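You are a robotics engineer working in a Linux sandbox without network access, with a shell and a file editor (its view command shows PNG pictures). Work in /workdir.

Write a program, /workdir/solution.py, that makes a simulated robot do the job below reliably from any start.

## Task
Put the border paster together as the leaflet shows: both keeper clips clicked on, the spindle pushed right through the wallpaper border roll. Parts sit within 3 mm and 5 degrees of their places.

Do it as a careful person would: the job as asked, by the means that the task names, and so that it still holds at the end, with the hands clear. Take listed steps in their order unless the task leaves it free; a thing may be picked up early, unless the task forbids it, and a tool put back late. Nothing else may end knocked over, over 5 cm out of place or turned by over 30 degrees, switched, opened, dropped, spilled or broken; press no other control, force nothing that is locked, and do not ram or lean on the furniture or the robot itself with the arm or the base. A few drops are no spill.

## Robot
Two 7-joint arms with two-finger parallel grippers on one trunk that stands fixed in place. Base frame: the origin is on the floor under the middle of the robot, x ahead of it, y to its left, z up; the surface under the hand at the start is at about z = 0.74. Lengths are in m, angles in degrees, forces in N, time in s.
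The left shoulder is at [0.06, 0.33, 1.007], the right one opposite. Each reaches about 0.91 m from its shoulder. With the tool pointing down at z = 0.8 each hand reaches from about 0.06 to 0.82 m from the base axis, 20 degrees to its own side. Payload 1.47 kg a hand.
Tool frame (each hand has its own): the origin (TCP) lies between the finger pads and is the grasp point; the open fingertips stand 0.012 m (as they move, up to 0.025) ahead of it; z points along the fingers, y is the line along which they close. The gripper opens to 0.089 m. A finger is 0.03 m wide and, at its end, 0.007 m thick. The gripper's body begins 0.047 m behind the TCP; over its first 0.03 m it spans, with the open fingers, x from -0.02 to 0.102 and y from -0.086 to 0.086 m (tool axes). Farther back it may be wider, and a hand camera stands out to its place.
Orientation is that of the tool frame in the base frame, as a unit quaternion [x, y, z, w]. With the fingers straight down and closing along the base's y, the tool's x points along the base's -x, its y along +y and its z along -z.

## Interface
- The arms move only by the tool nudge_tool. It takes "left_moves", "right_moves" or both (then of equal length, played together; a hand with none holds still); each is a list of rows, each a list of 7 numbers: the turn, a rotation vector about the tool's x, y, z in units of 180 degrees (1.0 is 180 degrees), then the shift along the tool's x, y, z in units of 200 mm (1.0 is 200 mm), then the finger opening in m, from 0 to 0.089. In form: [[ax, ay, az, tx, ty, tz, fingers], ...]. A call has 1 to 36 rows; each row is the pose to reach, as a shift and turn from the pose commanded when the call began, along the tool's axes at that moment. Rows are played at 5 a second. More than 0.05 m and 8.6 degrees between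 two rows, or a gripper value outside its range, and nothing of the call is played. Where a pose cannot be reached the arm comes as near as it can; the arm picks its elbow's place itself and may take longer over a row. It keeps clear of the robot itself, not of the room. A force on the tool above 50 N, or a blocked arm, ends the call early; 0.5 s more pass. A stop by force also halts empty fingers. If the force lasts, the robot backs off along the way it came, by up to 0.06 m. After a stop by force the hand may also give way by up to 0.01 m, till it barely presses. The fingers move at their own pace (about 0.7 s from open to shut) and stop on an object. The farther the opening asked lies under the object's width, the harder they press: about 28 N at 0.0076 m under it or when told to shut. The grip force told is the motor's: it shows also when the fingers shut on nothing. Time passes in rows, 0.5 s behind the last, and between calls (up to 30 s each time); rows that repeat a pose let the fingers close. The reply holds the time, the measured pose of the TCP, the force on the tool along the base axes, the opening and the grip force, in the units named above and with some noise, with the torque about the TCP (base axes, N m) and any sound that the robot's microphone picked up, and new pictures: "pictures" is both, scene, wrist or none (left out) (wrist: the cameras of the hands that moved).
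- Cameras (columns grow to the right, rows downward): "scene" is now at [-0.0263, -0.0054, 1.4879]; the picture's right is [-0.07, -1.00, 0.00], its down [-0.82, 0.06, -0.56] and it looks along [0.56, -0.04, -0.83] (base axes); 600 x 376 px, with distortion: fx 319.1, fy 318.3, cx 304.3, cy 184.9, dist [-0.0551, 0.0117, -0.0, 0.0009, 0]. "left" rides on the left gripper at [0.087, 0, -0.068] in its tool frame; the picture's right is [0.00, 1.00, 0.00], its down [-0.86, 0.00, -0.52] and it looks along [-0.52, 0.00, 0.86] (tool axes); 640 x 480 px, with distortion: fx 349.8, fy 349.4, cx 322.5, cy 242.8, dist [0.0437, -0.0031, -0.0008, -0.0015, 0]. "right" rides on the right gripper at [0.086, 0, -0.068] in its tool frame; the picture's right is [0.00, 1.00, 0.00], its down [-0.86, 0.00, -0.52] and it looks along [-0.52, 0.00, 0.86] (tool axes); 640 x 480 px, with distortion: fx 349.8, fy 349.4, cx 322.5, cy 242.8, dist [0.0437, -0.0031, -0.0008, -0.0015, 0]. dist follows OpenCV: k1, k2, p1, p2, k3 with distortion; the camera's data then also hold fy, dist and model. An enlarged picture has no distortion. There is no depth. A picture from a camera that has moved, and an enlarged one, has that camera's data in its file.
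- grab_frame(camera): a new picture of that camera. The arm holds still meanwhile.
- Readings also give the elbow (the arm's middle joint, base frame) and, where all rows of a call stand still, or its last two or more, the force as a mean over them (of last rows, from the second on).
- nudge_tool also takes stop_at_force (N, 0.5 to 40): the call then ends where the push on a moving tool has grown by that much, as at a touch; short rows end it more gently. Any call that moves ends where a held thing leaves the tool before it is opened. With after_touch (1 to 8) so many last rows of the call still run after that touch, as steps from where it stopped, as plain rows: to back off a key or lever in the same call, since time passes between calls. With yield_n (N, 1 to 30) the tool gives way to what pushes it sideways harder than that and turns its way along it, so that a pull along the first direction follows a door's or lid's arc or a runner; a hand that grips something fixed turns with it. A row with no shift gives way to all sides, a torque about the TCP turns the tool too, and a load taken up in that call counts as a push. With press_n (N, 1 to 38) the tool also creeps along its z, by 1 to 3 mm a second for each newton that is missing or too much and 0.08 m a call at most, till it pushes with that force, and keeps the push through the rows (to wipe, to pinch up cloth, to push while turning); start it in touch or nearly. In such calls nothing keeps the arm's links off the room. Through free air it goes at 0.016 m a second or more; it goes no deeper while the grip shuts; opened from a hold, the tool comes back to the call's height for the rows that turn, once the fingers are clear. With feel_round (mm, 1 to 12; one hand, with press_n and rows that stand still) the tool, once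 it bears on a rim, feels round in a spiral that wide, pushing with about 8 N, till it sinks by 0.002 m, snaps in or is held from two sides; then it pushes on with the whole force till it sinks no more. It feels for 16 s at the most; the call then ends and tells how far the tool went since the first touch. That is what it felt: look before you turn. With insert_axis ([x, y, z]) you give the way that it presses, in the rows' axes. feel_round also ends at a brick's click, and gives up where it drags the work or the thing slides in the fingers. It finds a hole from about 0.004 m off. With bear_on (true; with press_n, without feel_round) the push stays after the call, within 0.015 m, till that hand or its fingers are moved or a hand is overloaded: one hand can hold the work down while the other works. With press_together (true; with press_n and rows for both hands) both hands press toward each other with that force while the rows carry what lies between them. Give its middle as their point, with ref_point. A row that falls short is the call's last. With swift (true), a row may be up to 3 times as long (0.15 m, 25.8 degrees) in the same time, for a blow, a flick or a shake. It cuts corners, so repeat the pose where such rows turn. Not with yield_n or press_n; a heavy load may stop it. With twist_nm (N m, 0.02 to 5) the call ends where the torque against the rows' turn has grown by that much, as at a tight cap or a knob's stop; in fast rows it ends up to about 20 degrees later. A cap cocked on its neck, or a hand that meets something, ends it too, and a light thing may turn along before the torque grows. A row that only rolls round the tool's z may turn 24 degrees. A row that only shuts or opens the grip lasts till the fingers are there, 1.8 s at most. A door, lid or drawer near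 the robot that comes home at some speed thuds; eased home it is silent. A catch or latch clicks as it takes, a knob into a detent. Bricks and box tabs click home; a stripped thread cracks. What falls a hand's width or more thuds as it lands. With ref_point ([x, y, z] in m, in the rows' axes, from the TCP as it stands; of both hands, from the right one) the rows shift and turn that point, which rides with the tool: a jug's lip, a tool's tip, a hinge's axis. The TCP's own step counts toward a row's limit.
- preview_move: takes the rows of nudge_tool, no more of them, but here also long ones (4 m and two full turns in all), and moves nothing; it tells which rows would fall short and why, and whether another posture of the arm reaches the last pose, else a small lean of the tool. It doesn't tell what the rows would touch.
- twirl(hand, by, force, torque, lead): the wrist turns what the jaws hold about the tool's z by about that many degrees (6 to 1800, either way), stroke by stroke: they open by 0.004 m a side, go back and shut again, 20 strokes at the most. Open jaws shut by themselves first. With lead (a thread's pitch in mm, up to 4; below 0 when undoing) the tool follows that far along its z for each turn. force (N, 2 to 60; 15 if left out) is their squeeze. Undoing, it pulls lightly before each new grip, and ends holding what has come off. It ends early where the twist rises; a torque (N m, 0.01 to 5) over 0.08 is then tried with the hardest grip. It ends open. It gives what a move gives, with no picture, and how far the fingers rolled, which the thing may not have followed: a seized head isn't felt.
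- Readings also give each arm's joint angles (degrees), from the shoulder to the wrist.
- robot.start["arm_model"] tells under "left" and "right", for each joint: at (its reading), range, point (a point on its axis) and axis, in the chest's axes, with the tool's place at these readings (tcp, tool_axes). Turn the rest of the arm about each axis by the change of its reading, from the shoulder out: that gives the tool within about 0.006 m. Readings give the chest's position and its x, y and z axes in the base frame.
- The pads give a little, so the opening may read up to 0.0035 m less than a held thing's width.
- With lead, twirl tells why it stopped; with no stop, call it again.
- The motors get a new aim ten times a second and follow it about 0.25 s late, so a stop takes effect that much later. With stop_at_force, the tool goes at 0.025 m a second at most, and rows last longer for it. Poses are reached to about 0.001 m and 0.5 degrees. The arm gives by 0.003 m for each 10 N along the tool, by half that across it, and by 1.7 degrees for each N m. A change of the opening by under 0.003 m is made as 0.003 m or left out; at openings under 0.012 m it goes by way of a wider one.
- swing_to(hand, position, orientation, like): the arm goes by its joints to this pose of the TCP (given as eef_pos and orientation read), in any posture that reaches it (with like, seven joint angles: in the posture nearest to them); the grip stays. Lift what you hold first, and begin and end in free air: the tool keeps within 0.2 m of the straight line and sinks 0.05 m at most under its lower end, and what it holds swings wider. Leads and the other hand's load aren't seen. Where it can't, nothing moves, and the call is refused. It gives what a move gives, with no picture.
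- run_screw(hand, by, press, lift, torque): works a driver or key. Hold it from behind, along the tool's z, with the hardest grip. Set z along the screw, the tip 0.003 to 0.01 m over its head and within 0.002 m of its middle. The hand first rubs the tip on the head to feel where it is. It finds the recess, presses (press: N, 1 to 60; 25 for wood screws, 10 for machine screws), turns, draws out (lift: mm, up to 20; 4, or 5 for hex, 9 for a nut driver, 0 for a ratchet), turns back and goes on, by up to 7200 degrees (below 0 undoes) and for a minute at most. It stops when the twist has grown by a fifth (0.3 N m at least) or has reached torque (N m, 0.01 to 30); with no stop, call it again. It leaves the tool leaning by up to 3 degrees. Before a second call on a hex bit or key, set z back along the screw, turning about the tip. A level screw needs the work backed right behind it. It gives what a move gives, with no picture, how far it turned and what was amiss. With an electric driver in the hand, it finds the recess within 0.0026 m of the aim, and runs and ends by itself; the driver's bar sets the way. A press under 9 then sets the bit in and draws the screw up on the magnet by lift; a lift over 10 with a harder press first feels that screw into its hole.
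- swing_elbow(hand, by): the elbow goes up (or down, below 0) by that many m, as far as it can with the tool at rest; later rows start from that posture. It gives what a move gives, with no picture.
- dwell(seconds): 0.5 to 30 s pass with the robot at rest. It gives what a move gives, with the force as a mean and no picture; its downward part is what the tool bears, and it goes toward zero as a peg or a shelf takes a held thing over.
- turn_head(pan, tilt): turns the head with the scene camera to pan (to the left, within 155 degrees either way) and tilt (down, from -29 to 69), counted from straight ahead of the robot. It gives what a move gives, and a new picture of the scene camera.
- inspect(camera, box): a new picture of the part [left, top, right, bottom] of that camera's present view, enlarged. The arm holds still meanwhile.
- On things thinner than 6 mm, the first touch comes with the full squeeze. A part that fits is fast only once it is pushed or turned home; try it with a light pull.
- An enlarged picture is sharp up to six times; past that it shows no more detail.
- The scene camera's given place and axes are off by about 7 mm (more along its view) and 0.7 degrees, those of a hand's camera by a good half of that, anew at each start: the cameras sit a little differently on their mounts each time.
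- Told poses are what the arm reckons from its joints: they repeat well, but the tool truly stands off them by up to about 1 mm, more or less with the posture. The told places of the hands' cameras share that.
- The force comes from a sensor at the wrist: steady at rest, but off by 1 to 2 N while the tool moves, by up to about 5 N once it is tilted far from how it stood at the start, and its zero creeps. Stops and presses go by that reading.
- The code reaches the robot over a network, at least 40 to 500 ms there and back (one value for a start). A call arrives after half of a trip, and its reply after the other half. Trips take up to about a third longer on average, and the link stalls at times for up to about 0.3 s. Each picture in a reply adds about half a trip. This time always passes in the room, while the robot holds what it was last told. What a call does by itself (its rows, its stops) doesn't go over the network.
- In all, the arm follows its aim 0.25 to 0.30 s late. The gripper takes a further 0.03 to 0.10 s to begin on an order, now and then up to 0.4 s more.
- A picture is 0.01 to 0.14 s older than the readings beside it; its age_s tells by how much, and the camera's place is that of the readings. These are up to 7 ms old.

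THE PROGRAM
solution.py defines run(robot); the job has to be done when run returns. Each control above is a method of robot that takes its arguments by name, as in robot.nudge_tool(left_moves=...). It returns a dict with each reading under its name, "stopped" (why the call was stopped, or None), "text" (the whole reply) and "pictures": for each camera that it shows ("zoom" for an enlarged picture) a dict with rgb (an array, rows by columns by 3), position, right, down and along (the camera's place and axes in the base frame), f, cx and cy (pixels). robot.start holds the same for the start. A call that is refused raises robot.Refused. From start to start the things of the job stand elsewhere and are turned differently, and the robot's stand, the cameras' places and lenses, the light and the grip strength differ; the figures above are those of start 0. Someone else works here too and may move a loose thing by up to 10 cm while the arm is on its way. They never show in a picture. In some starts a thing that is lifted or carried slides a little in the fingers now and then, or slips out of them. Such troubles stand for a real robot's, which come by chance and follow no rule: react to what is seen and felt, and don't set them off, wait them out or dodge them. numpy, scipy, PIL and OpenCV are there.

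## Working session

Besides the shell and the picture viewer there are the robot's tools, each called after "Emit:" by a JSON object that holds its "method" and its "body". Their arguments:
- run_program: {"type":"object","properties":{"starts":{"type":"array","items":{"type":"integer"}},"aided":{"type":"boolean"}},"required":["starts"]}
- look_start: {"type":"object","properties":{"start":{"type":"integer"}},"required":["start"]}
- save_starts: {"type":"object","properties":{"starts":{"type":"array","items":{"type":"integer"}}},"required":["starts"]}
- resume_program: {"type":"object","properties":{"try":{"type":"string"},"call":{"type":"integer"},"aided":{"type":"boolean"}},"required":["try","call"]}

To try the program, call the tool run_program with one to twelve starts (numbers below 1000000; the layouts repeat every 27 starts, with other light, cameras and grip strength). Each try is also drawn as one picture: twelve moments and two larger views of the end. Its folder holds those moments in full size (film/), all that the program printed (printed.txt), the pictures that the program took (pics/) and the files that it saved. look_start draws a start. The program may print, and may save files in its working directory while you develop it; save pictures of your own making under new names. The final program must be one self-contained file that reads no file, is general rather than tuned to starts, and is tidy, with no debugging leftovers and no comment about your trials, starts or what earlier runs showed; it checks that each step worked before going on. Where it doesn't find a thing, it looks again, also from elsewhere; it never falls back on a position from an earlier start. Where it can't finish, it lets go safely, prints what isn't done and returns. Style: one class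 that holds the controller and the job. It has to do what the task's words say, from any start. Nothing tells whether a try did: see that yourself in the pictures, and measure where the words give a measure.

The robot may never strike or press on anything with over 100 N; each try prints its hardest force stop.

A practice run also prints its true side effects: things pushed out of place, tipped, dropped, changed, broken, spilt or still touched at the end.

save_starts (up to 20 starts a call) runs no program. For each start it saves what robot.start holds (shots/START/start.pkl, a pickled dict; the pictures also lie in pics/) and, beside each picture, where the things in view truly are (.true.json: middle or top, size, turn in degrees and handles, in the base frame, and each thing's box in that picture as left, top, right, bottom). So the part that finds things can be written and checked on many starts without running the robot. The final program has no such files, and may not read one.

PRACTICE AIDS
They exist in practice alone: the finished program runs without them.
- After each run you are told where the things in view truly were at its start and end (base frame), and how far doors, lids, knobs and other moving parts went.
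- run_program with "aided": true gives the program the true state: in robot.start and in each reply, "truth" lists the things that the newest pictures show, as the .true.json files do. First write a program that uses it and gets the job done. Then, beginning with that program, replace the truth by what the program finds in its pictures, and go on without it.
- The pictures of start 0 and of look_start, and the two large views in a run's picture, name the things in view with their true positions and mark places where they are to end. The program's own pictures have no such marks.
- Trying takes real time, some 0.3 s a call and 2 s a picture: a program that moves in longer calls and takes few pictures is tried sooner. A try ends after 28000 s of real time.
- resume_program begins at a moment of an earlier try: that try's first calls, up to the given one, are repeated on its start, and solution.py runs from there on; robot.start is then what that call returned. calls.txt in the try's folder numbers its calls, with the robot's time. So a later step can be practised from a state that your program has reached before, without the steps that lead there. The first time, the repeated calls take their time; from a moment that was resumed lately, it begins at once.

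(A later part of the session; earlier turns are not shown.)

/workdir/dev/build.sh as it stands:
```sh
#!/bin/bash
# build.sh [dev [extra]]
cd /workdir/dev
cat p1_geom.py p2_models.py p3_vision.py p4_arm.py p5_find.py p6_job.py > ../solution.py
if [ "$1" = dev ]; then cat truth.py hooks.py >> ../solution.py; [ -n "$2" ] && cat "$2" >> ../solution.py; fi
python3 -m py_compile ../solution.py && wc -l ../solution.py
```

```bash
cd /workdir; cat dev/p5_find.py; cat dev/hooks.py dev/truth.py dev/lib.py dev/x1.py
```

```text
# ---------------------------------------------------------------- finding things

def ramp(values, zero, one):
    return np.clip((values - zero) / (one - zero), 0, 1)


def colour_map(view, colour):
    """How surely each pixel has a colour. Hues and lightness are taken relative to the brown table."""
    if "colours" not in view.layers:
        logs = np.log(cv2.GaussianBlur(view.rgb, (0, 0), 0.7).astype(np.float32) + 6)
        tones = np.dstack([logs[..., 1], logs[..., 0] - logs[..., 1], logs[..., 2] - logs[..., 1]])
        brown = (np.abs(tones[..., 1] - 0.32) < 0.12) & (np.abs(tones[..., 1] + tones[..., 2]) < 0.12)
        table = np.median(tones[brown], axis=0) if brown.mean() > 0.03 else (np.median(tones[..., 0]), 0.29, -0.32)
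        light, red, blue = np.moveaxis(tones - np.float32(table), 2, 0)
        cool, lime = (blue - red) / 2, -(red + blue)
        grey = ramp(cool, 0.08, 0.16) * ramp(np.abs(lime), 0.24, 0.14) * ramp(blue, 0.52, 0.42)
        warm, orange = ramp(blue, -0.1, -0.25), ramp(red + 0.25 * blue, -0.1, -0.04)
        view.layers["colours"] = {
            "green": ramp(lime, 0.1, 0.22) * ramp(red, -0.25, -0.35) * ramp(blue, -0.25, -0.15),
            "blue": ramp(blue, 0.42, 0.52),
            "red": ramp(red, 0.15, 0.3) * ramp(blue, -0.35, -0.2),
            "orange": warm * orange,
            "yellow": warm * ramp(lime, 0.2, 0.35) * (1 - orange),
            "wood": ramp(lime + 0.15 * light, 0.07, 0.15) * ramp(lime, 0.45, 0.35) * ramp(cool, 0.16, 0.1),
            "grey": grey,
            "pale": grey * ramp(light, -0.4, -0.1),
            "dark": grey * ramp(light, 0.7, 0.4),
            "printed": np.maximum(ramp(np.hypot(red, blue), 0.09, 0.17), ramp(light, 0.5, 0.7))}
    return view.layers["colours"][colour]


def outlines(view, shape, pose):
    """The model's convex pieces as polygons of pixels."""
    pixels, depth = project(view, apply(pose, shape.corners))
    cuts = np.cumsum([len(solid) for solid in shape.solids])[:-1]
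    return [np.clip(piece, -2000, 2600) for piece, far in zip(np.split(pixels, cuts), np.split(depth, cuts))
            if far.max() > 10 * MM]


def painted(polygons, size, corner=(0, 0), scale=1.0):
    mask = np.zeros(size, np.uint8)
    for polygon in polygons:
        cv2.fillConvexPoly(mask, cv2.convexHull(((polygon - corner) * scale * 8).astype(np.int32)), 1, shift=3)
    return mask


def grown(mask, by):
    return cv2.dilate(mask, cv2.getStructuringElement(cv2.MORPH_ELLIPSE, (2 * int(by) + 1,) * 2))


def unexplained(view, things):
    """The pixels that neither the fingers nor the known things account for."""
    size = view.valid.shape
    free = view.valid.copy()
    for shape, pose in view.screens:
        free &= grown(painted(outlines(view, shape, pose), size), view.doubt) == 0
    for thing in things:
        covered = grown(painted(outlines(view, thing.kind.shape, thing.pose), size), 1 + view.doubt // 5) > 0
        free &= ~(covered & (colour_map(view, thing.kind.colour) > 0.3))
    return free


def screens_of(things):
    return [(thing.kind.shape, thing.pose) for thing in things]


def share_shown(view, shape, pose, things):
    """The part of a thing that lies in the picture with nothing before it."""
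    points = apply(pose, shape.skin[::len(shape.skin) // 150 + 1])
    shown = in_picture(view, points)
    for other, other_pose in screens_of(things) + view.screens:
        if shown.any():
            shown[shown] = ~hidden(view.pose[:3, 3], points[shown], other, other_pose)
    return shown.mean()


def likeness(view, kind, pose, free):
    """How well the thing's colour fills its outline with bare table round it, and how much of it is judged."""
    inside = painted(outlines(view, kind.shape, pose), free.shape)
    width = np.clip(5 * MM * view.lens[0, 0] / project(view, pose[:3, 3])[1][0], 3, 12)
    band, inside = (grown(inside, width) > grown(inside, 1)) & free, inside > 0
    if (inside & free).sum() < 30 or band.sum() < 30:
        return 0.0, 0.0
    colour = colour_map(view, kind.colour)
    around = np.maximum(colour, colour_map(view, "grey")) if kind.name != "leaflet" else colour * 0.5
    return colour[inside & free].mean() - around[band].mean(), free[inside].mean()


def resting(kind, table, any_side):
    """The ways a thing may lie, as poses over the base's origin."""
    if kind.round:
        return [shift(z=table + height) for height in kind.axle_heights]
    sides = [np.eye(4)]
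    if any_side and len(kind.pinches) > 1 and kind.name != "frame":
        sides += [turn("x", 90), turn("y", 90), turn("x", 180)]
    return [raised(side, table - apply(side, kind.shape.corners)[:, 2].min()) for side in sides]


def settle(views, kind, pose, table, things, reach=5 * MM):
    """Fits a loose thing to pictures. One that nearly lies flat on the table is taken to do so."""
    tilt, height = 2.5 * DEG, 5 * MM
    axis = np.argmax(np.abs(pose[2, :3]))
    up = pose[:3, axis] * np.sign(pose[2, axis])
    flat = at(twist(np.r_[np.cross(up, [0, 0, 1]), 0, 0, 0]) @ pose, pose[:3, 3])
    sink = apply(flat, kind.shape.corners)[:, 2].min() - table
    if not kind.round and up[2] > 0.998 and abs(sink) < 5 * MM:
        pose, tilt, height = raised(flat, -sink), 0.05 * DEG * views[0].doubt, 0.25 * MM * views[0].doubt
    spread = [tilt, tilt, 8 * DEG, 8 * MM, 8 * MM, height]
    return fit_edges(views, kind.shape, pose, spread, reach, screens_of(things))


def merit(view, kind, fit, free, least_shown=0.0):
    """How well a picture bears out a fit; below zero it does not."""
    contrast, judged = likeness(view, kind, fit.pose, free)
    if fit.count < 40 or judged < 0.3 or in_picture(view, apply(fit.pose, kind.shape.skin[::10])).mean() < least_shown:
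        return -1.0
    return min(contrast - 0.35, fit.share - 0.35, (contrast + fit.share) / 2 - 0.55) + 0.05 * fit.share


def best_shift(view, kind, pose, evidence, scale, window):
    """Slides the thing's outline over a window of the picture. Returns the best score and the pose there."""
    polygons = outlines(view, kind.shape, pose)
    if not polygons:
        return -1.0, pose
    corners = np.vstack(polygons)
    corner = np.floor(np.maximum(corners.min(axis=0), -150) * scale) - 5
    size = (np.minimum(corners.max(axis=0), 790) * scale - corner + 6).astype(int)
    if size.min() < 1:
        return -1.0, pose
    inside = painted(polygons, size[::-1], corner / scale, scale)
    band = grown(inside, 3) - inside
    template = inside / max(inside.sum(), 1) - band / max(band.sum(), 1)
    margin = int(window * scale) + 1
    crop = cv2.warpAffine(evidence, np.c_[np.eye(2), margin - corner], tuple(size + 2 * margin), flags=cv2.INTER_NEAREST)
    _, score, _, spot = cv2.minMaxLoc(cv2.matchTemplate(crop, template.astype(np.float32), cv2.TM_CCORR))
    pixel = project(view, pose[:3, 3])[0] + (np.array(spot) - margin) / scale
    return score, at(pose, on_level(view, pixel, pose[2, 3])[0])


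def find(view, kind, table, things, any_side=False):
    """Searches a picture for a thing by its colour and outline, then by its edges. Returns its fit or None."""
    free = unexplained(view, things)
    colour = colour_map(view, kind.colour)
    solid = cv2.erode(((colour > 0.5) & free).astype(np.uint8), np.ones((3, 3)))
    large = kind.shape.radius > 0.11
    cell = 320 if large else 160
    step = 10 if kind.shape.radius > 0.06 else 20
    guesses = []
    for top, left in itertools.product(range(0, 480, cell), range(0, 640, cell)):
        rows, columns = np.nonzero(solid[top:top + cell, left:left + cell])
        if len(rows) < 20:
            continue
        pixel = np.array([left + columns.mean(), top + rows.mean()])
        spot = on_level(view, pixel, table)[0]
        distance = np.linalg.norm(spot - view.pose[:3, 3])
        if distance > 0.75:
            continue
        scale = min(1.0, distance / view.lens[0, 0] / ((4 if large else 2) * MM))
        evidence = cv2.resize((colour - 0.5) * free, None, fx=scale, fy=scale, interpolation=cv2.INTER_AREA)
        for lie in resting(kind, table, any_side):
            spot = on_level(view, pixel, lie[2, 3])[0]
            half_turn = len(kind.twins) > 1 and abs(lie[2, 2]) > 0.5
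            for yaw in range(0, 180 if half_turn else 360, step):
                score, pose = best_shift(view, kind, at(turn("z", yaw) @ lie, spot), evidence, scale, 0.65 * cell)
                guesses.append((score, pose, evidence, scale))
    tried, best = [], None
    for score, pose, evidence, scale in sorted(guesses, key=lambda guess: -guess[0]):
        if score < 0.2 or len(tried) >= (10 if any_side else 5):
            break
        if any(np.linalg.norm((pose - other)[:3, 3]) < 0.015 and gap_between(at(pose, other[:3, 3]), other) < 0.05
               for other in tried):
            continue
        tried.append(pose)
        for spread in (step / 2, step / 4):
            score, pose = max((best_shift(view, kind, at(turn("z", yaw) @ pose, pose[:3, 3]), evidence, scale, 25)
                               for yaw in (-spread, 0, spread)), key=lambda found: found[0])
        if score > 0.25:
            fit = settle([view], kind, pose, table, things, 12 * MM if large else 5 * MM)
            fit.merit = merit(view, kind, fit, free, 0.15 if kind.name == "leaflet" else 0.75)
            if fit.merit > (best.merit if best else 0):
                best = fit
    return best


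def fit_held(view, kind, grip, things):
    """Fits a held thing. The pads leave it free only to slide and to swing in their plane."""
    pose = view.tool @ grip
    axes = view.tool @ shift(z=0.01)
    spread = [0.3 * DEG, 4 * DEG, 0.3 * DEG, 4 * MM, 0.3 * MM, 2 * MM]
    return fit_edges([view], kind.shape, pose, spread, 3 * MM, screens_of(things), axes)


# ================= development hooks =================
import pickle, time, traceback
np.set_printoptions(precision=2, suppress=True, linewidth=220)
LOG = open('log.txt', 'w'); VIEWS = []; JOB = None
def log(*a):
    print(f"[{JOB.state['time']:.0f}]" if JOB else '', *a, file=LOG, flush=True)
def err6(A, B):
    e = untwist(inverse(A) @ B); return np.r_[e[3:] / MM, e[:3] / DEG].round(1).tolist()
class Spy:
    def __init__(s, robot): s.r = robot; s.start = robot.start; s.Refused = robot.Refused; s.n = 0; s.truth = robot.start.get('truth'); s.snap = True
    def __getattr__(s, name):
        def call(**k):
            try: r = getattr(s.r, name)(**k)
            except s.r.Refused as e: log('   REFUSED', name, str(e)[:200]); raise
            s.n += 1
            if r.get('truth'): s.truth = r['truth']
            h = k.get('hand') or ('left' if 'left_moves' in k else 'right')
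            if r.get('stopped'): log(f'   #{s.n} stop', r['stopped'][:90], r[h + '_contact_force'])
            for l in r['text'].split('\n'):
                if 'sound' in l or 'heard' in l or 'microphone' in l: log(f'   #{s.n}', l[:120])
            return r
        return call
def wrap(name, before=None, after=None):
    f = getattr(PasterJob, name)
    def g(self, *a, **k):
        if before: before(self, *a, **k)
        r = f(self, *a, **k)
        if after: after(self, r, *a, **k)
        return r
    setattr(PasterJob, name, g)
def a_look(self, v, hand, *a, **k):
    v.n = self.robot.n
    VIEWS.append(dict(n=v.n, hand=hand, pose=v.pose, tool=v.tool, doubt=v.doubt, g=self.opening(hand), table=self.table, truth=self.robot.truth, held=self.held and (self.held.name, self.held.grip.copy()), view=v,
                      before={n: (t.kind.name, t.pose.copy(), t.lost, t.place is not None) for n, t in self.things.items()}))
def note(self):
    if VIEWS: VIEWS[-1]['after'] = {n: (t.kind.name, t.pose.copy(), t.lost, t.place is not None) for n, t in self.things.items()}
wrap('look', after=a_look)
def terr(self, t):
    tr = self.robot.truth
    if not tr: return ''
    c = [T for n, T, _ in true_poses(tr if isinstance(tr, list) else tr['things']) if n == t.kind.name]
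    if not c: return '?'
    T = min(c, key=lambda T: np.linalg.norm((T - t.pose)[:3, 3])); return ((t.pose - T)[:3, 3] / MM).round().astype(int).tolist()
def a_obs(self, r, v, wanted=None):
    note(self); b = VIEWS[-1]['before']
    new = [f"{n} m{t.merit:.2f}{terr(self, t)}" for n, t in self.things.items() if not t.lost and (n not in b or b[n][2] or np.linalg.norm((b[n][1] - t.pose)[:3, 3]) > 0.012)]
    log(f'  #{v.n} observe', wanted and wanted in self.things and f"{wanted}{terr(self, self.things[wanted])}" or '', 'new', new, 'unfound', self.unfound() if len(self.unfound()) < 6 else len(self.unfound()))
wrap('observe', after=a_obs)
wrap('calibrate', after=lambda s, r, h: log('mount', h, err6(CAMERA_MOUNT, s.mounts[h]), 'table', round(s.table, 4), 'frame', s.frame.pose[:3, 3] / MM, round(heading(s.frame.pose[:, 0]), 2), terr(s, s.frame)))
wrap('fit_part', before=lambda s, k, p: log('STEP', k.name, f'#{s.robot.n}'))
def a_take(s, p, *a):
    z = p.pick.tool[:3, 2]; log(f'  took {p.name} {p.hand} cost {p.cost:.1f} tilt {angle(z, np.array([0, 0, -1.])):.0f} gaps {p.pick.gap*1000:.0f}/{p.put.gap*1000:.0f} g {s.opening(p.hand)*1000:.1f} F {s.state[p.hand+"_grip_force"]} q {p.pick.joints.round().astype(int).tolist()}')
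wrap('take', after=a_take)
_fh = fit_held
def fit_held(view, kind, grip, things, *a):
    f = _fh(view, kind, grip, things, *a); JOB.lastheld = f"share {f.share:.2f}/{f.count} slid {err6(view.tool @ shift(z=0.01), f.pose @ inverse(grip) @ shift(z=0.01))}"; return f
def b_mh(s): s.f0 = s.frame.pose.copy()
def a_mh(s, v):
    note(s); h = s.held
    log(f'  #{v.n} held', s.lastheld, 'frame', err6(s.f0, s.frame.pose), 'off', err6(s.frame.pose @ h.place, s.things[h.name].pose) if hasattr(h, 'place') else '', 'F', s.state[h.hand + '_contact_force'])
wrap('measure_held', before=b_mh, after=a_mh)
_ce = PasterJob.check_fitted
def a_cf(s, f, v, t):
    note(s); log(f'  #{v.n} fitted', t.name, f'share {f.share:.2f}/{f.count}', err6(t.pose, f.pose), 'true', terr(s, t))
wrap('check_fitted', after=a_cf)
_print = print
def print(*a, **k):
    _print(*a, **k)
    if 'file' not in k: log('PRINT', *a)
def run(robot):
    global JOB
    JOB = PasterJob(Spy(robot)); t0 = time.process_time()
    try: MAIN(JOB)
    except Exception: log(traceback.format_exc()); _print('CRASH')
    log('END cpu', round(time.process_time() - t0))
    pickle.dump([{k: x for k, x in v.items() if k != 'view'} for v in VIEWS], open('views.pkl', 'wb'))
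MAIN = lambda job: job.run()
TRUE_NAMES={'paster frame':'frame','paste trough':'trough','white bearing block':'white block','blue bearing block':'blue block','ribbed paste roller':'paste roller','press roller':'press roller','guide rod':'rod','roll spindle':'spindle','wiper bar':'wiper','wallpaper border roll':'roll','keeper clip':'clip','roller rest':'rest','leaflet':'leaflet'}
def true_poses(things):
    out=[]
    for t in things:
        n=TRUE_NAMES.get(t['name'])
        if n is None or 'yaw' not in t: continue
        T=shift(*t['centre'])@turn('z',t['yaw'])
        if n in('frame','rest','leaflet'): T[2,3]=0.74
        if n=='leaflet': T=T@shift(y=-0.0955)
        out.append((n,T,t))
    return out
import pickle,time,sys,json
exec(''.join(open(f'/workdir/dev/{n}.py').read() for n in ('p1_geom','p2_models','p3_vision','p4_arm','p5_find')))
np.set_printoptions(precision=2,suppress=True,linewidth=200)
def overlay(view,items,fx=1,flip=True,screens=()):
    im=cv2.resize(view.rgb[:,:,::-1],None,fx=fx,fy=fx,interpolation=cv2.INTER_CUBIC)
    for k,(sh,T) in enumerate(items):
        P,_=seen_edges(view,sh,T,[o for j,o in enumerate(items) if j!=k]+list(screens))
        if len(P):
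            for u,v in (project(view,P)[0]+0.5)*fx-0.5: cv2.circle(im,(int(u*16),int(v*16)),13,(255,0,255),-1,cv2.LINE_AA,4)
    return np.ascontiguousarray(im[::-1,::-1]) if flip else im
def grid(ims,cols,out,fx=1.0):
    ims=list(ims)
    while len(ims)%cols: ims.append(ims[0]*0)
    g=np.vstack([np.hstack(ims[i:i+cols]) for i in range(0,len(ims),cols)])
    if fx!=1: g=cv2.resize(g,None,fx=fx,fy=fx,interpolation=cv2.INTER_CUBIC if fx>1 else cv2.INTER_AREA)
    cv2.imwrite(out,g)
def fmt(T):
    e=Rotation.from_matrix(T[:3,:3]).as_euler('ZYX',degrees=True); return f"p {T[:3,3]*1000} ypr {e}"
def MAIN(job):
    job.survey()
    for hand in HANDS[::-1]: job.calibrate(hand)
```

```bash
cd /workdir; cat dev/p6_job.py
```

```text
# ---------------------------------------------------------------- the job

class PasterJob:
    """Drives the robot through the leaflet's steps. A setback is raised as a RuntimeError."""

    def __init__(self, robot):
        self.robot = robot
        self.state = robot.start
        self.kinds = make_kinds()
        self.roster = {kind.name + suffix: kind for kind in self.kinds.values()
                       for suffix in ([""] if kind.count == 1 else [" 1", " 2"])}
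        chest = np.array(self.state["chest position"])
        self.arms = {hand: make_arm(self.state["arm_model"][hand], chest) for hand in HANDS}
        self.aims = {hand: self.tool(hand) for hand in HANDS}
        self.openings = dict.fromkeys(HANDS, WIDE_OPEN)
        self.mounts = dict.fromkeys(HANDS, CAMERA_MOUNT)
        self.table = 0.74
        self.things = {}
        self.held = None
        self.active = None
        self.worktop = None
        self.barred = []

    # ------------------------------------------------------------ readings

    def tool(self, hand):
        pose = shift(*self.state[hand + "_eef_pos"])
        pose[:3, :3] = Rotation.from_quat(self.state[hand + "_orientation"]).as_matrix()
        return pose

    def joints(self, hand):
        return np.array(self.state[hand + "_joint angles"])

    def opening(self, hand):
        return self.state[hand + "_opening"]

    @property
    def frame(self):
        return self.things["frame"]

    # ------------------------------------------------------------ moving

    def play(self, hand, poses, **options):
        """Plays tool poses as rows. Returns whether they ran to the end."""
        for first in range(0, len(poses), 36):
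            batch, start = poses[first:first + 36], self.aims[hand]
            rows = [[*(untwist(inverse(start) @ pose) / ([np.pi] * 3 + [0.2] * 3)), self.openings[hand]] for pose in batch]
            self.state = self.robot.nudge_tool(**{hand + "_moves": np.array(rows).tolist()}, **options)
            self.aims[hand] = batch[-1]
            if self.state["stopped"]:
                # The commanded pose stays on the rows' line, as far along as the tool got.
                line = [start] + [pose for a, b in zip([start] + batch, batch) for pose in between(a, b, 0.3 * MM)]
                self.aims[hand] = min(line, key=lambda pose: gap_between(pose, self.tool(hand)))
            self.check_held()
            if self.state["stopped"]:
                return False
        return True

    def glide(self, hand, pose, step=0.03):
        """A straight move through free air."""
        self.play(hand, between(self.aims[hand], pose, step))
        if gap_between(self.tool(hand), pose) > 4 * MM:
            self.aims[hand] = self.tool(hand)
            raise RuntimeError("the arm did not get to its pose")

    def feel_to(self, hand, *poses, step=4 * MM, force=6):
        """Moves through the poses until something pushes back. Returns how far the tool is short of the last."""
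        starts = (self.aims[hand],) + poses
        self.play(hand, [pose for a, b in zip(starts, poses) for pose in between(a, b, step)], stop_at_force=force)
        return np.linalg.norm((self.tool(hand) - poses[-1])[:3, 3])

    def set_opening(self, hand, opening):
        self.openings[hand] = float(np.clip(opening, 0, WIDE_OPEN))
        self.play(hand, [self.aims[hand]] * 2)

    def check_held(self):
        if self.held and self.opening(self.held.hand) < self.held.pinch.width - 5 * MM:
            name = self.held.name
            self.things[name].pose = self.tool(self.held.hand) @ self.held.grip
            self.things[name].lost = True
            self.held = None
            raise RuntimeError(f"the {name} slipped out of the fingers")

    def cloud(self, but=()):
        """Points on all that stands about."""
        but = list(but) + ([self.held.name] if self.held else [])
        points = [apply(thing.pose, thing.kind.shape.skin) for name, thing in self.things.items() if name not in but]
        return np.vstack(points + [np.zeros((0, 3))])

    def room(self, tool, boxes, cloud):
        """The least gap between a hand's boxes and the table or the cloud."""
        return min(lowest(boxes, tool) - self.table, room_in(boxes, nearby(tool, cloud)))

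    def path_room(self, hand, tools, cloud):
        """The least gap round the hand and its load along these tool poses."""
        boxes = hand_boxes(self.opening(hand), self.opening(hand))
        rooms = [self.room(tool, boxes, cloud) for tool in tools]
        if self.held and self.held.hand == hand:
            bounds = self.things[self.held.name].kind.shape.bounds
            rooms += [min(room_in(bounds, apply(inverse(tool @ self.held.grip), cloud)),
                          lowest(bounds, tool @ self.held.grip) - self.table) for tool in tools]
        return min(rooms)

    def swing_is_clear(self, hand, start, end, cloud):
        shares = np.linspace(0, 1, 3 + int(np.abs(end - start).max() / 5))
        tools = [arm_chain(self.arms[hand], start + (end - start) * share)[0] for share in shares]
        heights = [tool[2, 3] for tool in tools]
        return min(heights) > min(heights[0], heights[-1]) - 0.04 and self.path_room(hand, tools, cloud) > 12 * MM

    def swing(self, hand, pose, joints):
        try:
            self.state = self.robot.swing_to(hand=hand, position=pose[:3, 3].tolist(), like=joints.tolist(),
                                             orientation=Rotation.from_matrix(pose[:3, :3]).as_quat().tolist())
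        except self.robot.Refused:
            return False
        arrived = gap_between(self.tool(hand), pose) < 3 * MM
        self.aims[hand] = pose if arrived else self.tool(hand)
        self.check_held()
        return arrived

    def routes(self, hand, goal, joints):
        """Yields ways to the goal, the lowest first, as (pose, joint angles): up, across by swings, and down."""
        arm, start = self.arms[hand], self.aims[hand]
        for detour in (False, True):
            for height in self.table + np.array([0, 0.1, 0.14, 0.17, 0.2, 0.24, 0.29, 0.35]):
                ends = [raised(pose, max(0, height - pose[2, 3])) for pose in (start, goal)]
                near = [self.joints(hand) if ends[0] is start or height <= start[2, 3] else
                        posture(arm, ends[0], self.joints(hand)), posture(arm, ends[1], joints)]
                if near[0] is None or near[1] is None:
                    continue
                stops = list(zip(ends, near))
                if detour:
                    middle = np.r_[(near[0][0] + near[0][2] + near[1][0] + near[1][2]) / 2, 0, 0, 115, 0, 65,
                                   (near[0][6] + near[1][6]) / 2]
                    pose = arm_chain(arm, middle)[0]
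                    pose = raised(pose, max(height, min(start[2, 3], goal[2, 3])) - pose[2, 3])
                    stops.insert(1, (pose, posture(arm, pose, middle)))
                if stops[1][1] is not None:
                    yield stops

    def travel(self, hand, goal, joints=None):
        """Brings a hand to a pose in free air, clear of all that is known."""
        if self.active not in (None, hand):
            self.park(self.active)
        self.active = hand
        cloud = self.cloud()
        if gap_between(self.aims[hand], goal) < 0.04 and self.path_room(hand, between(self.aims[hand], goal, 0.01), cloud) > 0:
            return self.glide(hand, goal)
        for stops in self.routes(hand, goal, joints):
            if all(self.swing_is_clear(hand, a[1], b[1], cloud) for a, b in zip(stops, stops[1:])):
                if stops[0][0][2, 3] > self.aims[hand][2, 3] + 1 * MM:
                    self.glide(hand, stops[0][0], 0.02)
                if all(self.swing(hand, *stop) for stop in stops[1:]):
                    if stops[-1][0][2, 3] > goal[2, 3] + 1 * MM:
                        self.glide(hand, goal, 0.02)
                    return None
                break
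        self.barred.append((hand, goal))
        raise RuntimeError("found no way for the arm")

    def park(self, hand):
        side = np.sign(self.arms[hand].points[0, 1])
        self.active = hand
        self.travel(hand, shift(0.36, side * 0.6, self.table + 0.3) @ turn("z", 180 + side * 42) @ DOWN)
        self.active = None

    # ------------------------------------------------------------ seeing

    def look(self, hand):
        """A picture from a hand's camera, with the fingers as screens."""
        picture = self.robot.grab_frame(camera=hand)["pictures"][hand]
        # The camera's axes are told to more digits than the tool's.
        tool = at(told_pose(picture) @ inverse(CAMERA_MOUNT), self.state[hand + "_eef_pos"])
        view = make_view(picture, tool @ self.mounts[hand])
        view.tool, view.doubt = tool, 18 if self.mounts[hand] is CAMERA_MOUNT else 4
        view.screens = [(finger_model(self.opening(hand)), tool), (link_model(self.opening(hand)), tool)]
        if self.held and self.held.hand == hand:
            self.things[self.held.name].pose = tool @ self.held.grip
        return view

    def look_at(self, hand, target, bearing, slope, distance):
        """A picture of the target from that side, or None if the arm cannot get there."""
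        pose = camera_pose(np.array(target), bearing, slope, distance)
        if posture(self.arms[hand], pose) is None or self.path_room(hand, [pose], self.cloud()) < 0.02:
            return None
        try:
            self.travel(hand, pose)
        except RuntimeError:
            return None
        return self.look(hand)

    def others(self, name):
        return [thing for key, thing in self.things.items() if key != name and not thing.lost]

    def move_frame_to(self, pose):
        self.frame.pose = pose
        for thing in self.things.values():
            if thing.place is not None:
                thing.pose = pose @ thing.place

    def remeasure(self, view, thing):
        """Fits a loose thing anew. Returns whether the picture shows it where it was."""
        others = self.others(thing.name)
        fit = settle([view], thing.kind, thing.pose, self.table, others, (8 if thing.view.doubt > 4 else 4) * MM)
        worth = merit(view, thing.kind, fit, unexplained(view, others))
        if worth < 0:
            return False
        if thing.kind.round and max(view.doubt, thing.view.doubt) <= 4:
            both = settle([view, thing.view], thing.kind, fit.pose, self.table, others, 2 * MM)
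            fit = both if both.share > 0.85 * fit.share else fit
        thing.pose, thing.view, thing.lost, thing.merit = fit.pose, view, False, max(worth, thing.merit)
        if thing.name == "frame":
            self.move_frame_to(fit.pose)
        return True

    def unfound(self):
        return [name for name in self.roster if name not in self.things or self.things[name].lost]

    def observe(self, view, wanted=None):
        """Brings the loose things in a picture up to date, and looks in it for those that are missing."""
        for name, thing in self.things.items():
            if thing.place is None and not (self.held and self.held.name == name):
                shown = share_shown(view, thing.kind.shape, thing.pose, self.others(name))
                if (shown > 0.5 or name == wanted) and not self.remeasure(view, thing):
                    thing.lost |= shown > 0.8 or name == wanted
        # The best find is taken first, as it may explain what a similar thing seemed to be.
        finds = {}
        while True:
            for name in self.unfound():
                kind = self.roster[name]
                if kind.name not in finds:
                    finds[kind.name] = name, find(view, kind, self.table, self.others(name), name == wanted)
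            name, fit = max((found for found in finds.values() if found[1]), key=lambda found: found[1].merit,
                            default=(None, None))
            if fit is None:
                return
            kind = self.roster[name]
            self.things[name] = SimpleNamespace(name=name, kind=kind, pose=fit.pose, view=view, merit=fit.merit,
                                                lost=False, place=None)
            if name == "frame":
                self.move_frame_to(fit.pose)
            finds = {key: found for key, found in finds.items() if key != kind.name and (
                found[1] is None or np.linalg.norm((found[1].pose - fit.pose)[:3, 3]) > kind.shape.radius + 0.1)}

    def survey(self):
        """Looks over the table from above with both hands."""
        for hand in HANDS:
            self.glide(hand, raised(self.aims[hand], max(0, self.table + 0.33 - self.aims[hand][2, 3])))
        for hand, spots in (("left", [(0.5, 0.05), (0.42, 0.33)]), ("right", [(0.45, -0.35), (0.5, -0.1)])):
            for x, y in spots:
                view = self.look_at(hand, (x, y, self.table), 180, 80, 0.45)
                if view is not None:
                    self.observe(view)

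    def calibrate(self, hand):
        """Finds how a camera sits on its hand, from views of the frame and of the fingers."""
        shape, sightings = self.frame.kind.shape, []
        for options in ([(-100, 55), (-125, 55), (-140, 45)], [(100, 55), (125, 55), (140, 45)],
                        [(180, 85), (160, 80), (-160, 80)], [(45, 70), (-45, 70), (180, 50)]):
            for bearing, slope in options:
                view = self.look_at(hand, self.frame.pose[:3, 3] + [0, 0, 0.04], bearing, slope, 0.27)
                if view is not None:
                    fit = fit_edges([view], shape, self.frame.pose, [0.7 * DEG] * 3 + [8 * MM] * 3, 8 * MM, screens_of(self.others("frame")))
                    if fit.share > 0.5:
                        sightings.append((view, inverse(view.pose) @ fit.pose))
                    break
        if len(sightings) < 2:
            raise RuntimeError("the frame is not where it was seen")
        self.mounts[hand], pose = solve_mount(sightings, self.frame.pose)
        self.table = pose[2, 3]
        self.move_frame_to(pose)

    # ------------------------------------------------------------ planning

    def stance(self, hand, tools, pinch, gaps, cloud):
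        """Cost, finger gap and joint angles for working at the first of these tool poses, or None."""
        if any(other == hand and gap_between(pose, at(tools[0], pose[:3, 3])) < 0.01
               and np.linalg.norm((pose - tools[0])[:2, 3]) < 0.02 for other, pose in self.barred):
            return None
        for rank, gap in enumerate(gaps):
            boxes, room = hand_boxes(min(pinch.width + gap, WIDE_OPEN), pinch.width), np.inf
            if lowest(boxes, tools[0]) < self.table:
                return None
            if rank == 0:
                joints = posture(self.arms[hand], tools[0])
                if joints is None or leeway(self.arms[hand], solve_joints(self.arms[hand], tools[-1], joints)) < 7:
                    return None
            for tool in tools:
                room = min(room, room_in(boxes, nearby(tool, cloud)))
                if room < 0:
                    break
            if room >= 0:
                cost = rank + max(0, 3 - room / MM) / 3 + max(0, 25 - leeway(self.arms[hand], joints)) / 15
                return SimpleNamespace(cost=cost + (abs(joints[4]) > 100), gap=gap, joints=joints, tool=tools[0])
        return None

    def best_stance(self, hand, poses, way, grip, pinch, gaps, cloud):
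        """The cheapest stance for a grip among a thing's (cost, pose) choices; way makes the poses it passes."""
        best = None
        for cost, pose in poses:
            if best is None or cost < best.cost:
                found = self.stance(hand, [passed @ inverse(grip) for passed in way(pose)], pinch, gaps, cloud)
                if found and (best is None or found.cost + cost < best.cost):
                    best, found.pose, found.cost = found, pose, found.cost + cost
        return best

    def way_up(self, pose):
        top = max(0.07, self.table + 0.135 - pose[2, 3])
        return [raised(pose, by) for by in (0, 0.02, 0.045, top)]

    def way_out(self, pose):
        out = [pose @ shift(x=by) for by in np.linspace(0, SPINDLE_RUN, 8)]
        return out + self.way_up(out[-1])[1:]

    def plan(self, thing, goals, way, limit=9.0):
        """The best hand and grip to take a thing to one of the goals, (cost, pose) each; or None."""
        cloud, best = self.cloud([thing.name]), None
        starts = leans(thing.kind, thing.pose)
        pick_cloud = cloud[np.linalg.norm(cloud[:, :2] - thing.pose[:2, 3], axis=1) < 0.3]
        for cost, pinch, grip in grips(thing.kind, starts[0][1]):
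            if cost > (best.cost if best else limit):
                break
            for hand in HANDS:
                pick = self.best_stance(hand, starts, self.way_up, grip, pinch, PICK_GAPS, pick_cloud)
                if pick is None or cost + pick.cost > (best.cost if best else limit):
                    continue
                put = self.best_stance(hand, goals, way, grip, pinch, PUT_GAPS, cloud)
                if put is not None:
                    total = cost + pick.cost + put.cost + 0.4 * (hand != self.active)
                    if total < (best.cost if best else limit):
                        best = SimpleNamespace(cost=total, hand=hand, name=thing.name, pinch=pinch, grip=grip, pick=pick, put=put)
        return best

    def plan_fitting(self, thing, place):
        pose = self.frame.pose @ place
        goals = sorted((choice for twin in thing.kind.twins for choice in leans(thing.kind, pose @ twin)), key=lambda goal: goal[0])
        plan = self.plan(thing, goals, self.way_out if thing.name == "spindle" else self.way_up)
        if plan:
            plan.place = inverse(self.frame.pose) @ plan.put.pose
        return plan

    # ------------------------------------------------------------ handling

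    def take(self, name, planner):
        """Picks a thing up by the plan that the planner makes from a close look. Returns that plan."""
        plan = planner(self.things[name])
        for _ in range(4):
            if plan is None:
                raise RuntimeError(f"found no way to take the {name}")
            hand = plan.hand
            self.openings[hand] = min(plan.pinch.width + plan.pick.gap, WIDE_OPEN)
            self.travel(hand, raised(plan.pick.tool, 0.07), plan.pick.joints)
            self.set_opening(hand, plan.pinch.width + plan.pick.gap)
            self.observe(self.look(hand), name)
            if self.things[name].lost:
                raise RuntimeError(f"the {name} is not where it was seen")
            plan = planner(self.things[name])
            if plan and plan.hand == hand and gap_between(raised(plan.pick.tool, 0.07), self.aims[hand]) < 0.03:
                break
        else:
            raise RuntimeError(f"cannot get a steady look at the {name}")
        self.openings[hand] = min(plan.pinch.width + plan.pick.gap, WIDE_OPEN)
        self.glide(hand, raised(plan.pick.tool, 0.055))
        short = self.feel_to(hand, plan.pick.tool)
        if short > 4 * MM:
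            self.glide(hand, raised(plan.pick.tool, 0.07))
            raise RuntimeError(f"something is in the way of the {name}")
        self.set_opening(hand, max(0, plan.pinch.width - 0.012))
        if not -4 * MM < self.opening(hand) - plan.pinch.width < 2 * MM:
            self.set_opening(hand, plan.pinch.width + plan.pick.gap)
            self.glide(hand, raised(plan.pick.tool, 0.07))
            raise RuntimeError(f"the fingers missed the {name}")
        grip = inverse(self.tool(hand)) @ plan.pick.pose
        plan.grip = at(plan.grip, [grip[0, 3], plan.grip[1, 3], grip[2, 3]])
        self.held = plan
        self.glide(hand, raised(self.aims[hand], 0.04), 0.012)
        return plan

    def measure_held(self):
        """Measures the held part and the frame in one picture."""
        held, thing = self.held, self.things[self.held.name]
        view = self.look(held.hand)
        fit = fit_held(view, thing.kind, held.grip, self.others(held.name))
        thing.pose, held.grip = fit.pose, inverse(view.tool) @ fit.pose
        fit = settle([view], self.frame.kind, self.frame.pose, self.table, self.others("frame"))
        if fit.share > 0.4 and fit.count > 150:
            self.move_frame_to(fit.pose)
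        return view

    def held_at(self, place, up=0.0, out=0.0):
        """The tool pose that holds the part at its place in the frame, or off it."""
        return self.frame.pose @ shift(x=out, z=up) @ place @ inverse(self.held.grip)

    def off_place(self, thing, place):
        """How far a part is from its place: millimetres and degrees."""
        error = untwist(inverse(self.frame.pose @ place) @ thing.pose)
        return np.linalg.norm(error[3:]) / MM, np.linalg.norm(error[int(thing.kind.round):3]) / DEG

    def let_go(self, gap):
        held, self.held = self.held, None
        self.set_opening(held.hand, held.pinch.width + gap)
        self.glide(held.hand, raised(self.aims[held.hand], 0.02), 0.01)
        self.glide(held.hand, raised(self.aims[held.hand], 0.04))

    def lower_in(self, plan):
        """Lowers the held part into its place in the frame."""
        hand, thing, place = plan.hand, self.things[plan.name], plan.place
        lead = thing.kind.lead
        high = max(lead + 0.012, 0.115 - apply(place, thing.kind.shape.corners)[:, 2].min())
        self.travel(hand, self.held_at(place, high), plan.put.joints)
        self.measure_held()
        if high > lead + 0.03:
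            self.feel_to(hand, self.held_at(place, high - 0.01), self.held_at(place, lead + 0.012), step=5 * MM)
            self.measure_held()
        for _ in range(4):
            self.feel_to(hand, self.held_at(place, lead + 0.003), self.held_at(place, -0.001), step=3 * MM)
            if thing.kind.name == "clip":
                self.feel_to(hand, self.held_at(place, -0.012), step=1.5 * MM, force=30)
                self.glide(hand, self.held_at(place))
            self.measure_held()
            distance, degrees = self.off_place(thing, place)
            if distance < 2.5 and degrees < 4:
                return
            self.glide(hand, self.held_at(place, lead + 0.012), 0.01)
            self.measure_held()
        raise RuntimeError(f"the {plan.name} does not go into its place")

    def push_through(self, plan):
        """Pushes the held spindle through both walls and the roll."""
        hand, place = plan.hand, plan.place
        self.travel(hand, self.held_at(place, 0.05, SPINDLE_RUN), plan.put.joints)
        self.measure_held()
        self.feel_to(hand, self.held_at(place, 0, SPINDLE_RUN), step=5 * MM)
        self.measure_held()
        self.feel_to(hand, self.held_at(place, 0, SPINDLE_RUN - 0.005), self.held_at(place, 0, 0.05), step=3 * MM, force=5)
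        self.measure_held()
        self.feel_to(hand, self.held_at(place, 0, -0.001), step=3 * MM, force=5)
        self.measure_held()

    def fit_part(self, kind, place):
        loose = [thing for thing in self.things.values() if thing.kind is kind and thing.place is None]
        goal = (self.frame.pose @ place)[:3, 3]
        thing = min(loose, key=lambda thing: np.linalg.norm(thing.pose[:3, 3] - goal))
        plan = self.take(thing.name, lambda thing: self.plan_fitting(thing, place))
        (self.push_through if kind.name == "spindle" else self.lower_in)(plan)
        self.let_go(plan.put.gap)
        thing.place = plan.place
        self.move_frame_to(self.frame.pose)
        self.check_fitted(self.look(plan.hand), thing)

    def check_fitted(self, view, thing):
        fit = settle([view], self.frame.kind, self.frame.pose, self.table, self.others("frame"))
        if fit.share > 0.4 and fit.count > 150:
            self.move_frame_to(fit.pose)
        fit = fit_edges([view], thing.kind.shape, thing.pose, [3 * DEG] * 3 + [2 * MM] * 3, 3 * MM, screens_of(self.others(thing.name)))
        return fit

    def run(self):
        self.survey()
        for hand in HANDS[::-1]:
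            self.calibrate(hand)
        for name, place in make_steps():
            for _ in range(2):
                try:
                    self.fit_part(self.kinds[name], place)
                    break
                except RuntimeError as setback:
                    print(setback)
                    if self.held:
                        return


def run(robot):
    PasterJob(robot).run()
```

```bash
cd /workdir; dev/build.sh dev; ls runs
```

```text
1437 ../solution.py
002_start0
003_start0
004_start0
005_start0
006_start0
007_start0
008_start0
009_start0
010_start0
```

View /workdir/start0/pics/000_scene.png

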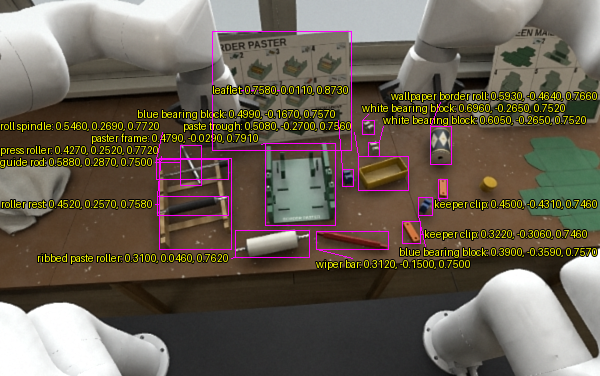

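Emit:
{"method": "run_program", "body": {"starts": [0], "aided": true}}

```text
start 0: the program ran to its end; ended at 230 s after 118 calls; force stops 0; side effects: bp keeper1 is still touched; picture: runs/011_start0/film.png
truly, at the start (base frame, m): paster frame middle [0.479, -0.029, 0.791], turned -90.0 degrees; paste trough middle [0.508, -0.27, 0.756], turned 106.0 degrees; white bearing block middle [0.605, -0.265, 0.752], turned -82.0 degrees; blue bearing block middle [0.499, -0.167, 0.757], turned -81.0 degrees; white bearing block middle [0.696, -0.265, 0.752], turned 118.0 degrees; blue bearing block middle [0.39, -0.359, 0.757], turned 50.0 degrees; ribbed paste roller middle [0.31, 0.046, 0.762], turned -81.0 degrees; press roller middle [0.427, 0.252, 0.772], turned -78.0 degrees; guide rod middle [0.588, 0.287, 0.75], turned 26.0 degrees; roll spindle middle [0.546, 0.269, 0.772], turned -78.0 degrees; wiper bar middle [0.312, -0.15, 0.75], turned 73.0 degrees; wallpaper border roll middle [0.593, -0.464, 0.766], turned -18.0 degrees; keeper clip middle [0.322, -0.306, 0.746], turned 105.0 degrees; keeper clip middle [0.45, -0.431, 0.746], turned -107.0 degrees; roller rest middle [0.452, 0.257, 0.758], turned -78.0 degrees; leaflet middle [0.758, 0.011, 0.873], turned -85.0 degrees
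truly, at the end (base frame, m): paster frame middle [0.479, -0.029, 0.791], turned -90.0 degrees; paste trough middle [0.444, -0.029, 0.764], turned -90.0 degrees; white bearing block middle [0.605, -0.265, 0.752], turned -82.0 degrees; blue bearing block middle [0.499, -0.167, 0.757], turned -81.0 degrees; blue bearing block middle [0.39, -0.359, 0.757], turned 50.0 degrees; ribbed paste roller middle [0.446, -0.029, 0.789], turned 90.0 degrees; press roller middle [0.436, -0.03, 0.821], turned 90.0 degrees; guide rod middle [0.588, 0.287, 0.75], turned 26.0 degrees; roll spindle middle [0.546, 0.269, 0.772], turned -78.0 degrees; wiper bar middle [0.312, -0.15, 0.75], turned 73.0 degrees; wallpaper border roll middle [0.593, -0.464, 0.766], turned -18.0 degrees; keeper clip middle [0.444, 0.048, 0.84], turned 90.0 degrees; keeper clip middle [0.44, -0.108, 0.849], turned -90.0 degrees; leaflet middle [0.758, 0.011, 0.873], turned -85.0 degrees; white work shorts middle [0.516, 0.778, 0.773], its own corners (two of the hem, then the upper outer ends) [[0.468, 0.788, 0.741], [0.474, 0.671, 0.741], [0.583, 0.656, 0.745], [0.608, 0.805, 0.743]], the middle of its top edge [0.537, 0.701, 0.741], 18% lying open; roller rest middle [0.452, 0.257, 0.758], turned -78.0 degrees
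truly, parts that move: green mailer left inner wall turns from 90 (shut) to 0 (open) degrees: -0 at the start, -0 to -0 on the way, -0 at the end
found no way to take the white block 1
found no way to take the white block 1
found no way to take the white block 1
found no way to take the white block 1
found no way to take the blue block 1
found no way to take the blue block 1
found no way to take the blue block 1
found no way to take the blue block 1
the arm did not get to its pose
```

```bash
cd /workdir; cat runs/011_start0/log.txt
```

```text
[8]   #4 observe  new ['white block 1 m0.37[4, -6, 2]', 'frame m0.34[3, -6, 4]', 'trough m0.31[3, -7, 3]', 'blue block 1 m0.31[4, -6, 1]', 'white block 2 m0.29[5, -7, 1]', 'paste roller m0.29[6, -4, 9]', 'rest m0.26[-1, -5, -2]', 'spindle m0.23[-1, 3, -25]'] unfound 9
[18]   #6 observe  new ['press roller m0.36[3, -6, 0]', 'rod m0.01[3, -4, -1]'] unfound 7
[27]   #9 observe  new ['clip 1 m0.32[5, -1, 1]', 'clip 2 m0.31[5, -2, -1]', 'roll m0.31[4, 1, 5]', 'blue block 2 m0.20[6, -2, 0]', 'pot m0.18?'] unfound ['leaflet', 'wiper']
[32]   #11 observe  new ['wiper m0.39[5, -2, -2]'] unfound ['leaflet']
[48] mount right [-0.5, 4.9, -4.4, 0.1, -0.1, 0.3] table 0.7405 frame [478.77 -29.41 740.54] -89.72 [0, 0, 1]
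[68] mount left [-1.4, -0.3, 2.9, -0.3, -0.4, 0.3] table 0.74 frame [478.39 -29.5  739.95] -89.52 [-1, -1, 0]
[68] STEP trough #28
[76]   #32 observe trough[1, 0, 0] new [] unfound ['leaflet']
[84]   took trough right cost 0.6 tilt 0 gaps 24/8 g 55.9 F 27.8 q [8, 16, 0, 132, 0, 31, 80]
[90]   #40 held share 0.85/367 slid [-0.3, 0.2, 0.1, -0.0, 0.2, 0.3] frame [0.5, 0.8, 0.5, 0.0, -0.1, -0.2] off [-0.1, 0.1, 107.3, 0.2, 0.2, -0.2] F [0.0, 0.4, -0.2]
[94]   #42 held share 0.87/339 slid [0.0, -0.0, -0.1, 0.0, 0.1, 0.1] frame [-0.1, -0.4, -0.1, -0.0, 0.1, 0.0] off [-0.1, 0.3, 20.2, 0.2, 0.2, -0.3] F [-0.3, 0.4, -0.1]
[97]   #44 held share 0.81/315 slid [0.0, -0.0, -0.0, 0.0, 0.0, 0.0] frame [0.0, 0.1, 0.1, 0.0, 0.0, -0.0] off [-0.4, -0.0, 0.5, 0.1, 0.1, 0.2] F [0.7, 0.9, 1.6]
[101]   #48 fitted trough share 0.96/352 [-0.3, -0.0, 0.8, -0.0, 0.5, 0.2] true [0, 0, 0]
[101] STEP white block #48
[101] PRINT found no way to take the white block 1
[101] STEP white block #48
[101] PRINT found no way to take the white block 1
[101] STEP white block #48
[101] PRINT found no way to take the white block 1
[101] STEP white block #48
[101] PRINT found no way to take the white block 1
[101] STEP paste roller #48
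[114]   #51 observe paste roller[0, -1, 0] new [] unfound ['leaflet']
[122]   took paste roller right cost 1.5 tilt 0 gaps 24/8 g 43.9 F 27.7 q [56, 15, 0, 133, 1, 32, 137]
[129]   #59 held share 0.89/261 slid [-2.5, 0.0, 0.4, -0.0, 0.7, 0.0] frame [-0.1, 0.2, 0.0, -0.0, -0.1, -0.0] off [2.4, -0.4, 87.7, 0.1, 0.9, -0.0] F [-0.1, 0.7, -1.4]
[133]   #61 held share 0.87/261 slid [-0.0, -0.0, 0.0, 0.0, -0.0, -0.0] frame [0.0, -0.2, -0.1, 0.0, 0.1, 0.0] off [-0.0, 0.2, 26.0, 0.0, -0.2, -0.0] F [-0.1, 0.3, -1.5]
[136]   #63 held share 0.90/252 slid [0.0, -0.0, -0.0, 0.0, 0.0, 0.0] frame [-0.1, 0.1, 0.1, -0.0, -0.0, -0.0] off [0.5, 0.5, -0.6, 0.0, 0.1, -0.0] F [0.2, 0.0, -0.5]
[139]   #67 fitted paste roller share 0.87/270 [0.3, 0.5, -0.8, -0.0, 0.2, 0.1] true [-1, -1, 0]
[139] STEP blue block #67
[139] PRINT found no way to take the blue block 1
[139] STEP blue block #67
[139] PRINT found no way to take the blue block 1
[139] STEP blue block #67
[139] PRINT found no way to take the blue block 1
[139] STEP blue block #67
[139] PRINT found no way to take the blue block 1
[139] STEP press roller #67
[154]   #72 observe press roller[0, 0, -2] new [] unfound ['leaflet']
[162]   took press roller right cost 0.0 tilt 1 gaps 24/8 g 23.7 F 28.3 q [58, 56, 0, 63, 0, 61, 136]
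[168]   #79 held share 0.82/183 slid [-0.8, 0.1, -1.1, -0.0, 1.3, -0.0] frame [0.1, 0.0, -0.1, -0.0, -0.1, -0.0] off [0.7, 0.2, 45.3, 0.0, 1.4, 0.1] F [-0.1, 0.1, -1.6]
[170]   #81 held share 0.85/185 slid [-0.3, -0.0, 0.5, 0.0, -0.3, 0.0] frame [-0.2, -0.1, 0.1, 0.0, 0.1, 0.0] off [0.7, 0.1, 25.3, -0.1, -0.4, 0.1] F [0.0, 0.2, -1.3]
[173]   #83 held share 0.82/185 slid [-0.0, 0.0, 0.0, -0.0, -0.0, -0.0] frame [0.1, 0.3, 0.0, 0.0, -0.0, 0.0] off [0.3, 0.4, -1.1, -0.1, 0.0, 0.2] F [0.2, 0.3, -1.0]
[177]   #87 fitted press roller share 0.24/237 [0.6, -1.4, 0.4, 0.0, -0.5, 0.0] true [8, 0, 1]
[177] STEP clip #87
[182]   #90 observe clip 2[0, 0, 0] new ['leaflet m0.38?'] unfound []
[191]   took clip 2 right cost 1.6 tilt 15 gaps 24/8 g 17.9 F 28.5 q [7, -3, 0, 156, -3, 41, -5]
[197]   #98 held share 1.00/157 slid [-0.1, 0.0, 0.4, -0.0, -0.5, -0.0] frame [-0.4, -0.1, -0.1, -0.1, -0.0, -0.0] off [-1.8, -0.1, 22.3, 0.4, -0.1, 0.0] F [-0.5, 0.1, 0.1]
[197]    #99 stop stopped in row 7 (right hand): the force on the tool changed by as much as was asked; the  [-0.4, 0.4, 0.5]
[199]    #100 heard: snap
[204]   #102 held share 1.00/157 slid [0.0, -0.0, -0.1, 0.0, -0.1, 0.0] frame [0.2, 0.1, 0.0, 0.0, -0.0, 0.0] off [-0.1, -0.0, 0.9, 0.2, -0.1, 0.0] F [0.3, 3.0, 2.1]
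[208]   #106 fitted clip 2 share 0.99/226 [-0.2, -0.3, 1.3, 0.2, 0.1, 0.1] true [0, 0, 0]
[208] STEP clip #106
[214]   #109 observe clip 1[4, -1, 0] new [] unfound []
[221]   took clip 1 right cost 1.3 tilt 0 gaps 24/8 g 17.9 F 27.6 q [-15, 11, 0, 142, 0, 27, 2]
[224]   #115 held share 0.47/161 slid [2.6, 0.0, -0.4, -0.0, -1.7, 0.0] frame [0.1, -0.1, -0.3, 0.0, 0.0, 0.1] off [-1.3, -2.5, 22.4, 1.9, 0.0, 0.1] F [-0.2, 0.6, -0.1]
[224]    #116 stop stopped in row 7 (right hand): the force on the tool changed by as much as was asked; the  [-0.1, 0.5, 0.1]
[226]    #117 stop stopped in row 12 (right hand): the force on the tool changed by as much as was asked; the [0.2, 0.7, 0.4]
[230] PRINT the arm did not get to its pose
[230] END cpu 40
```

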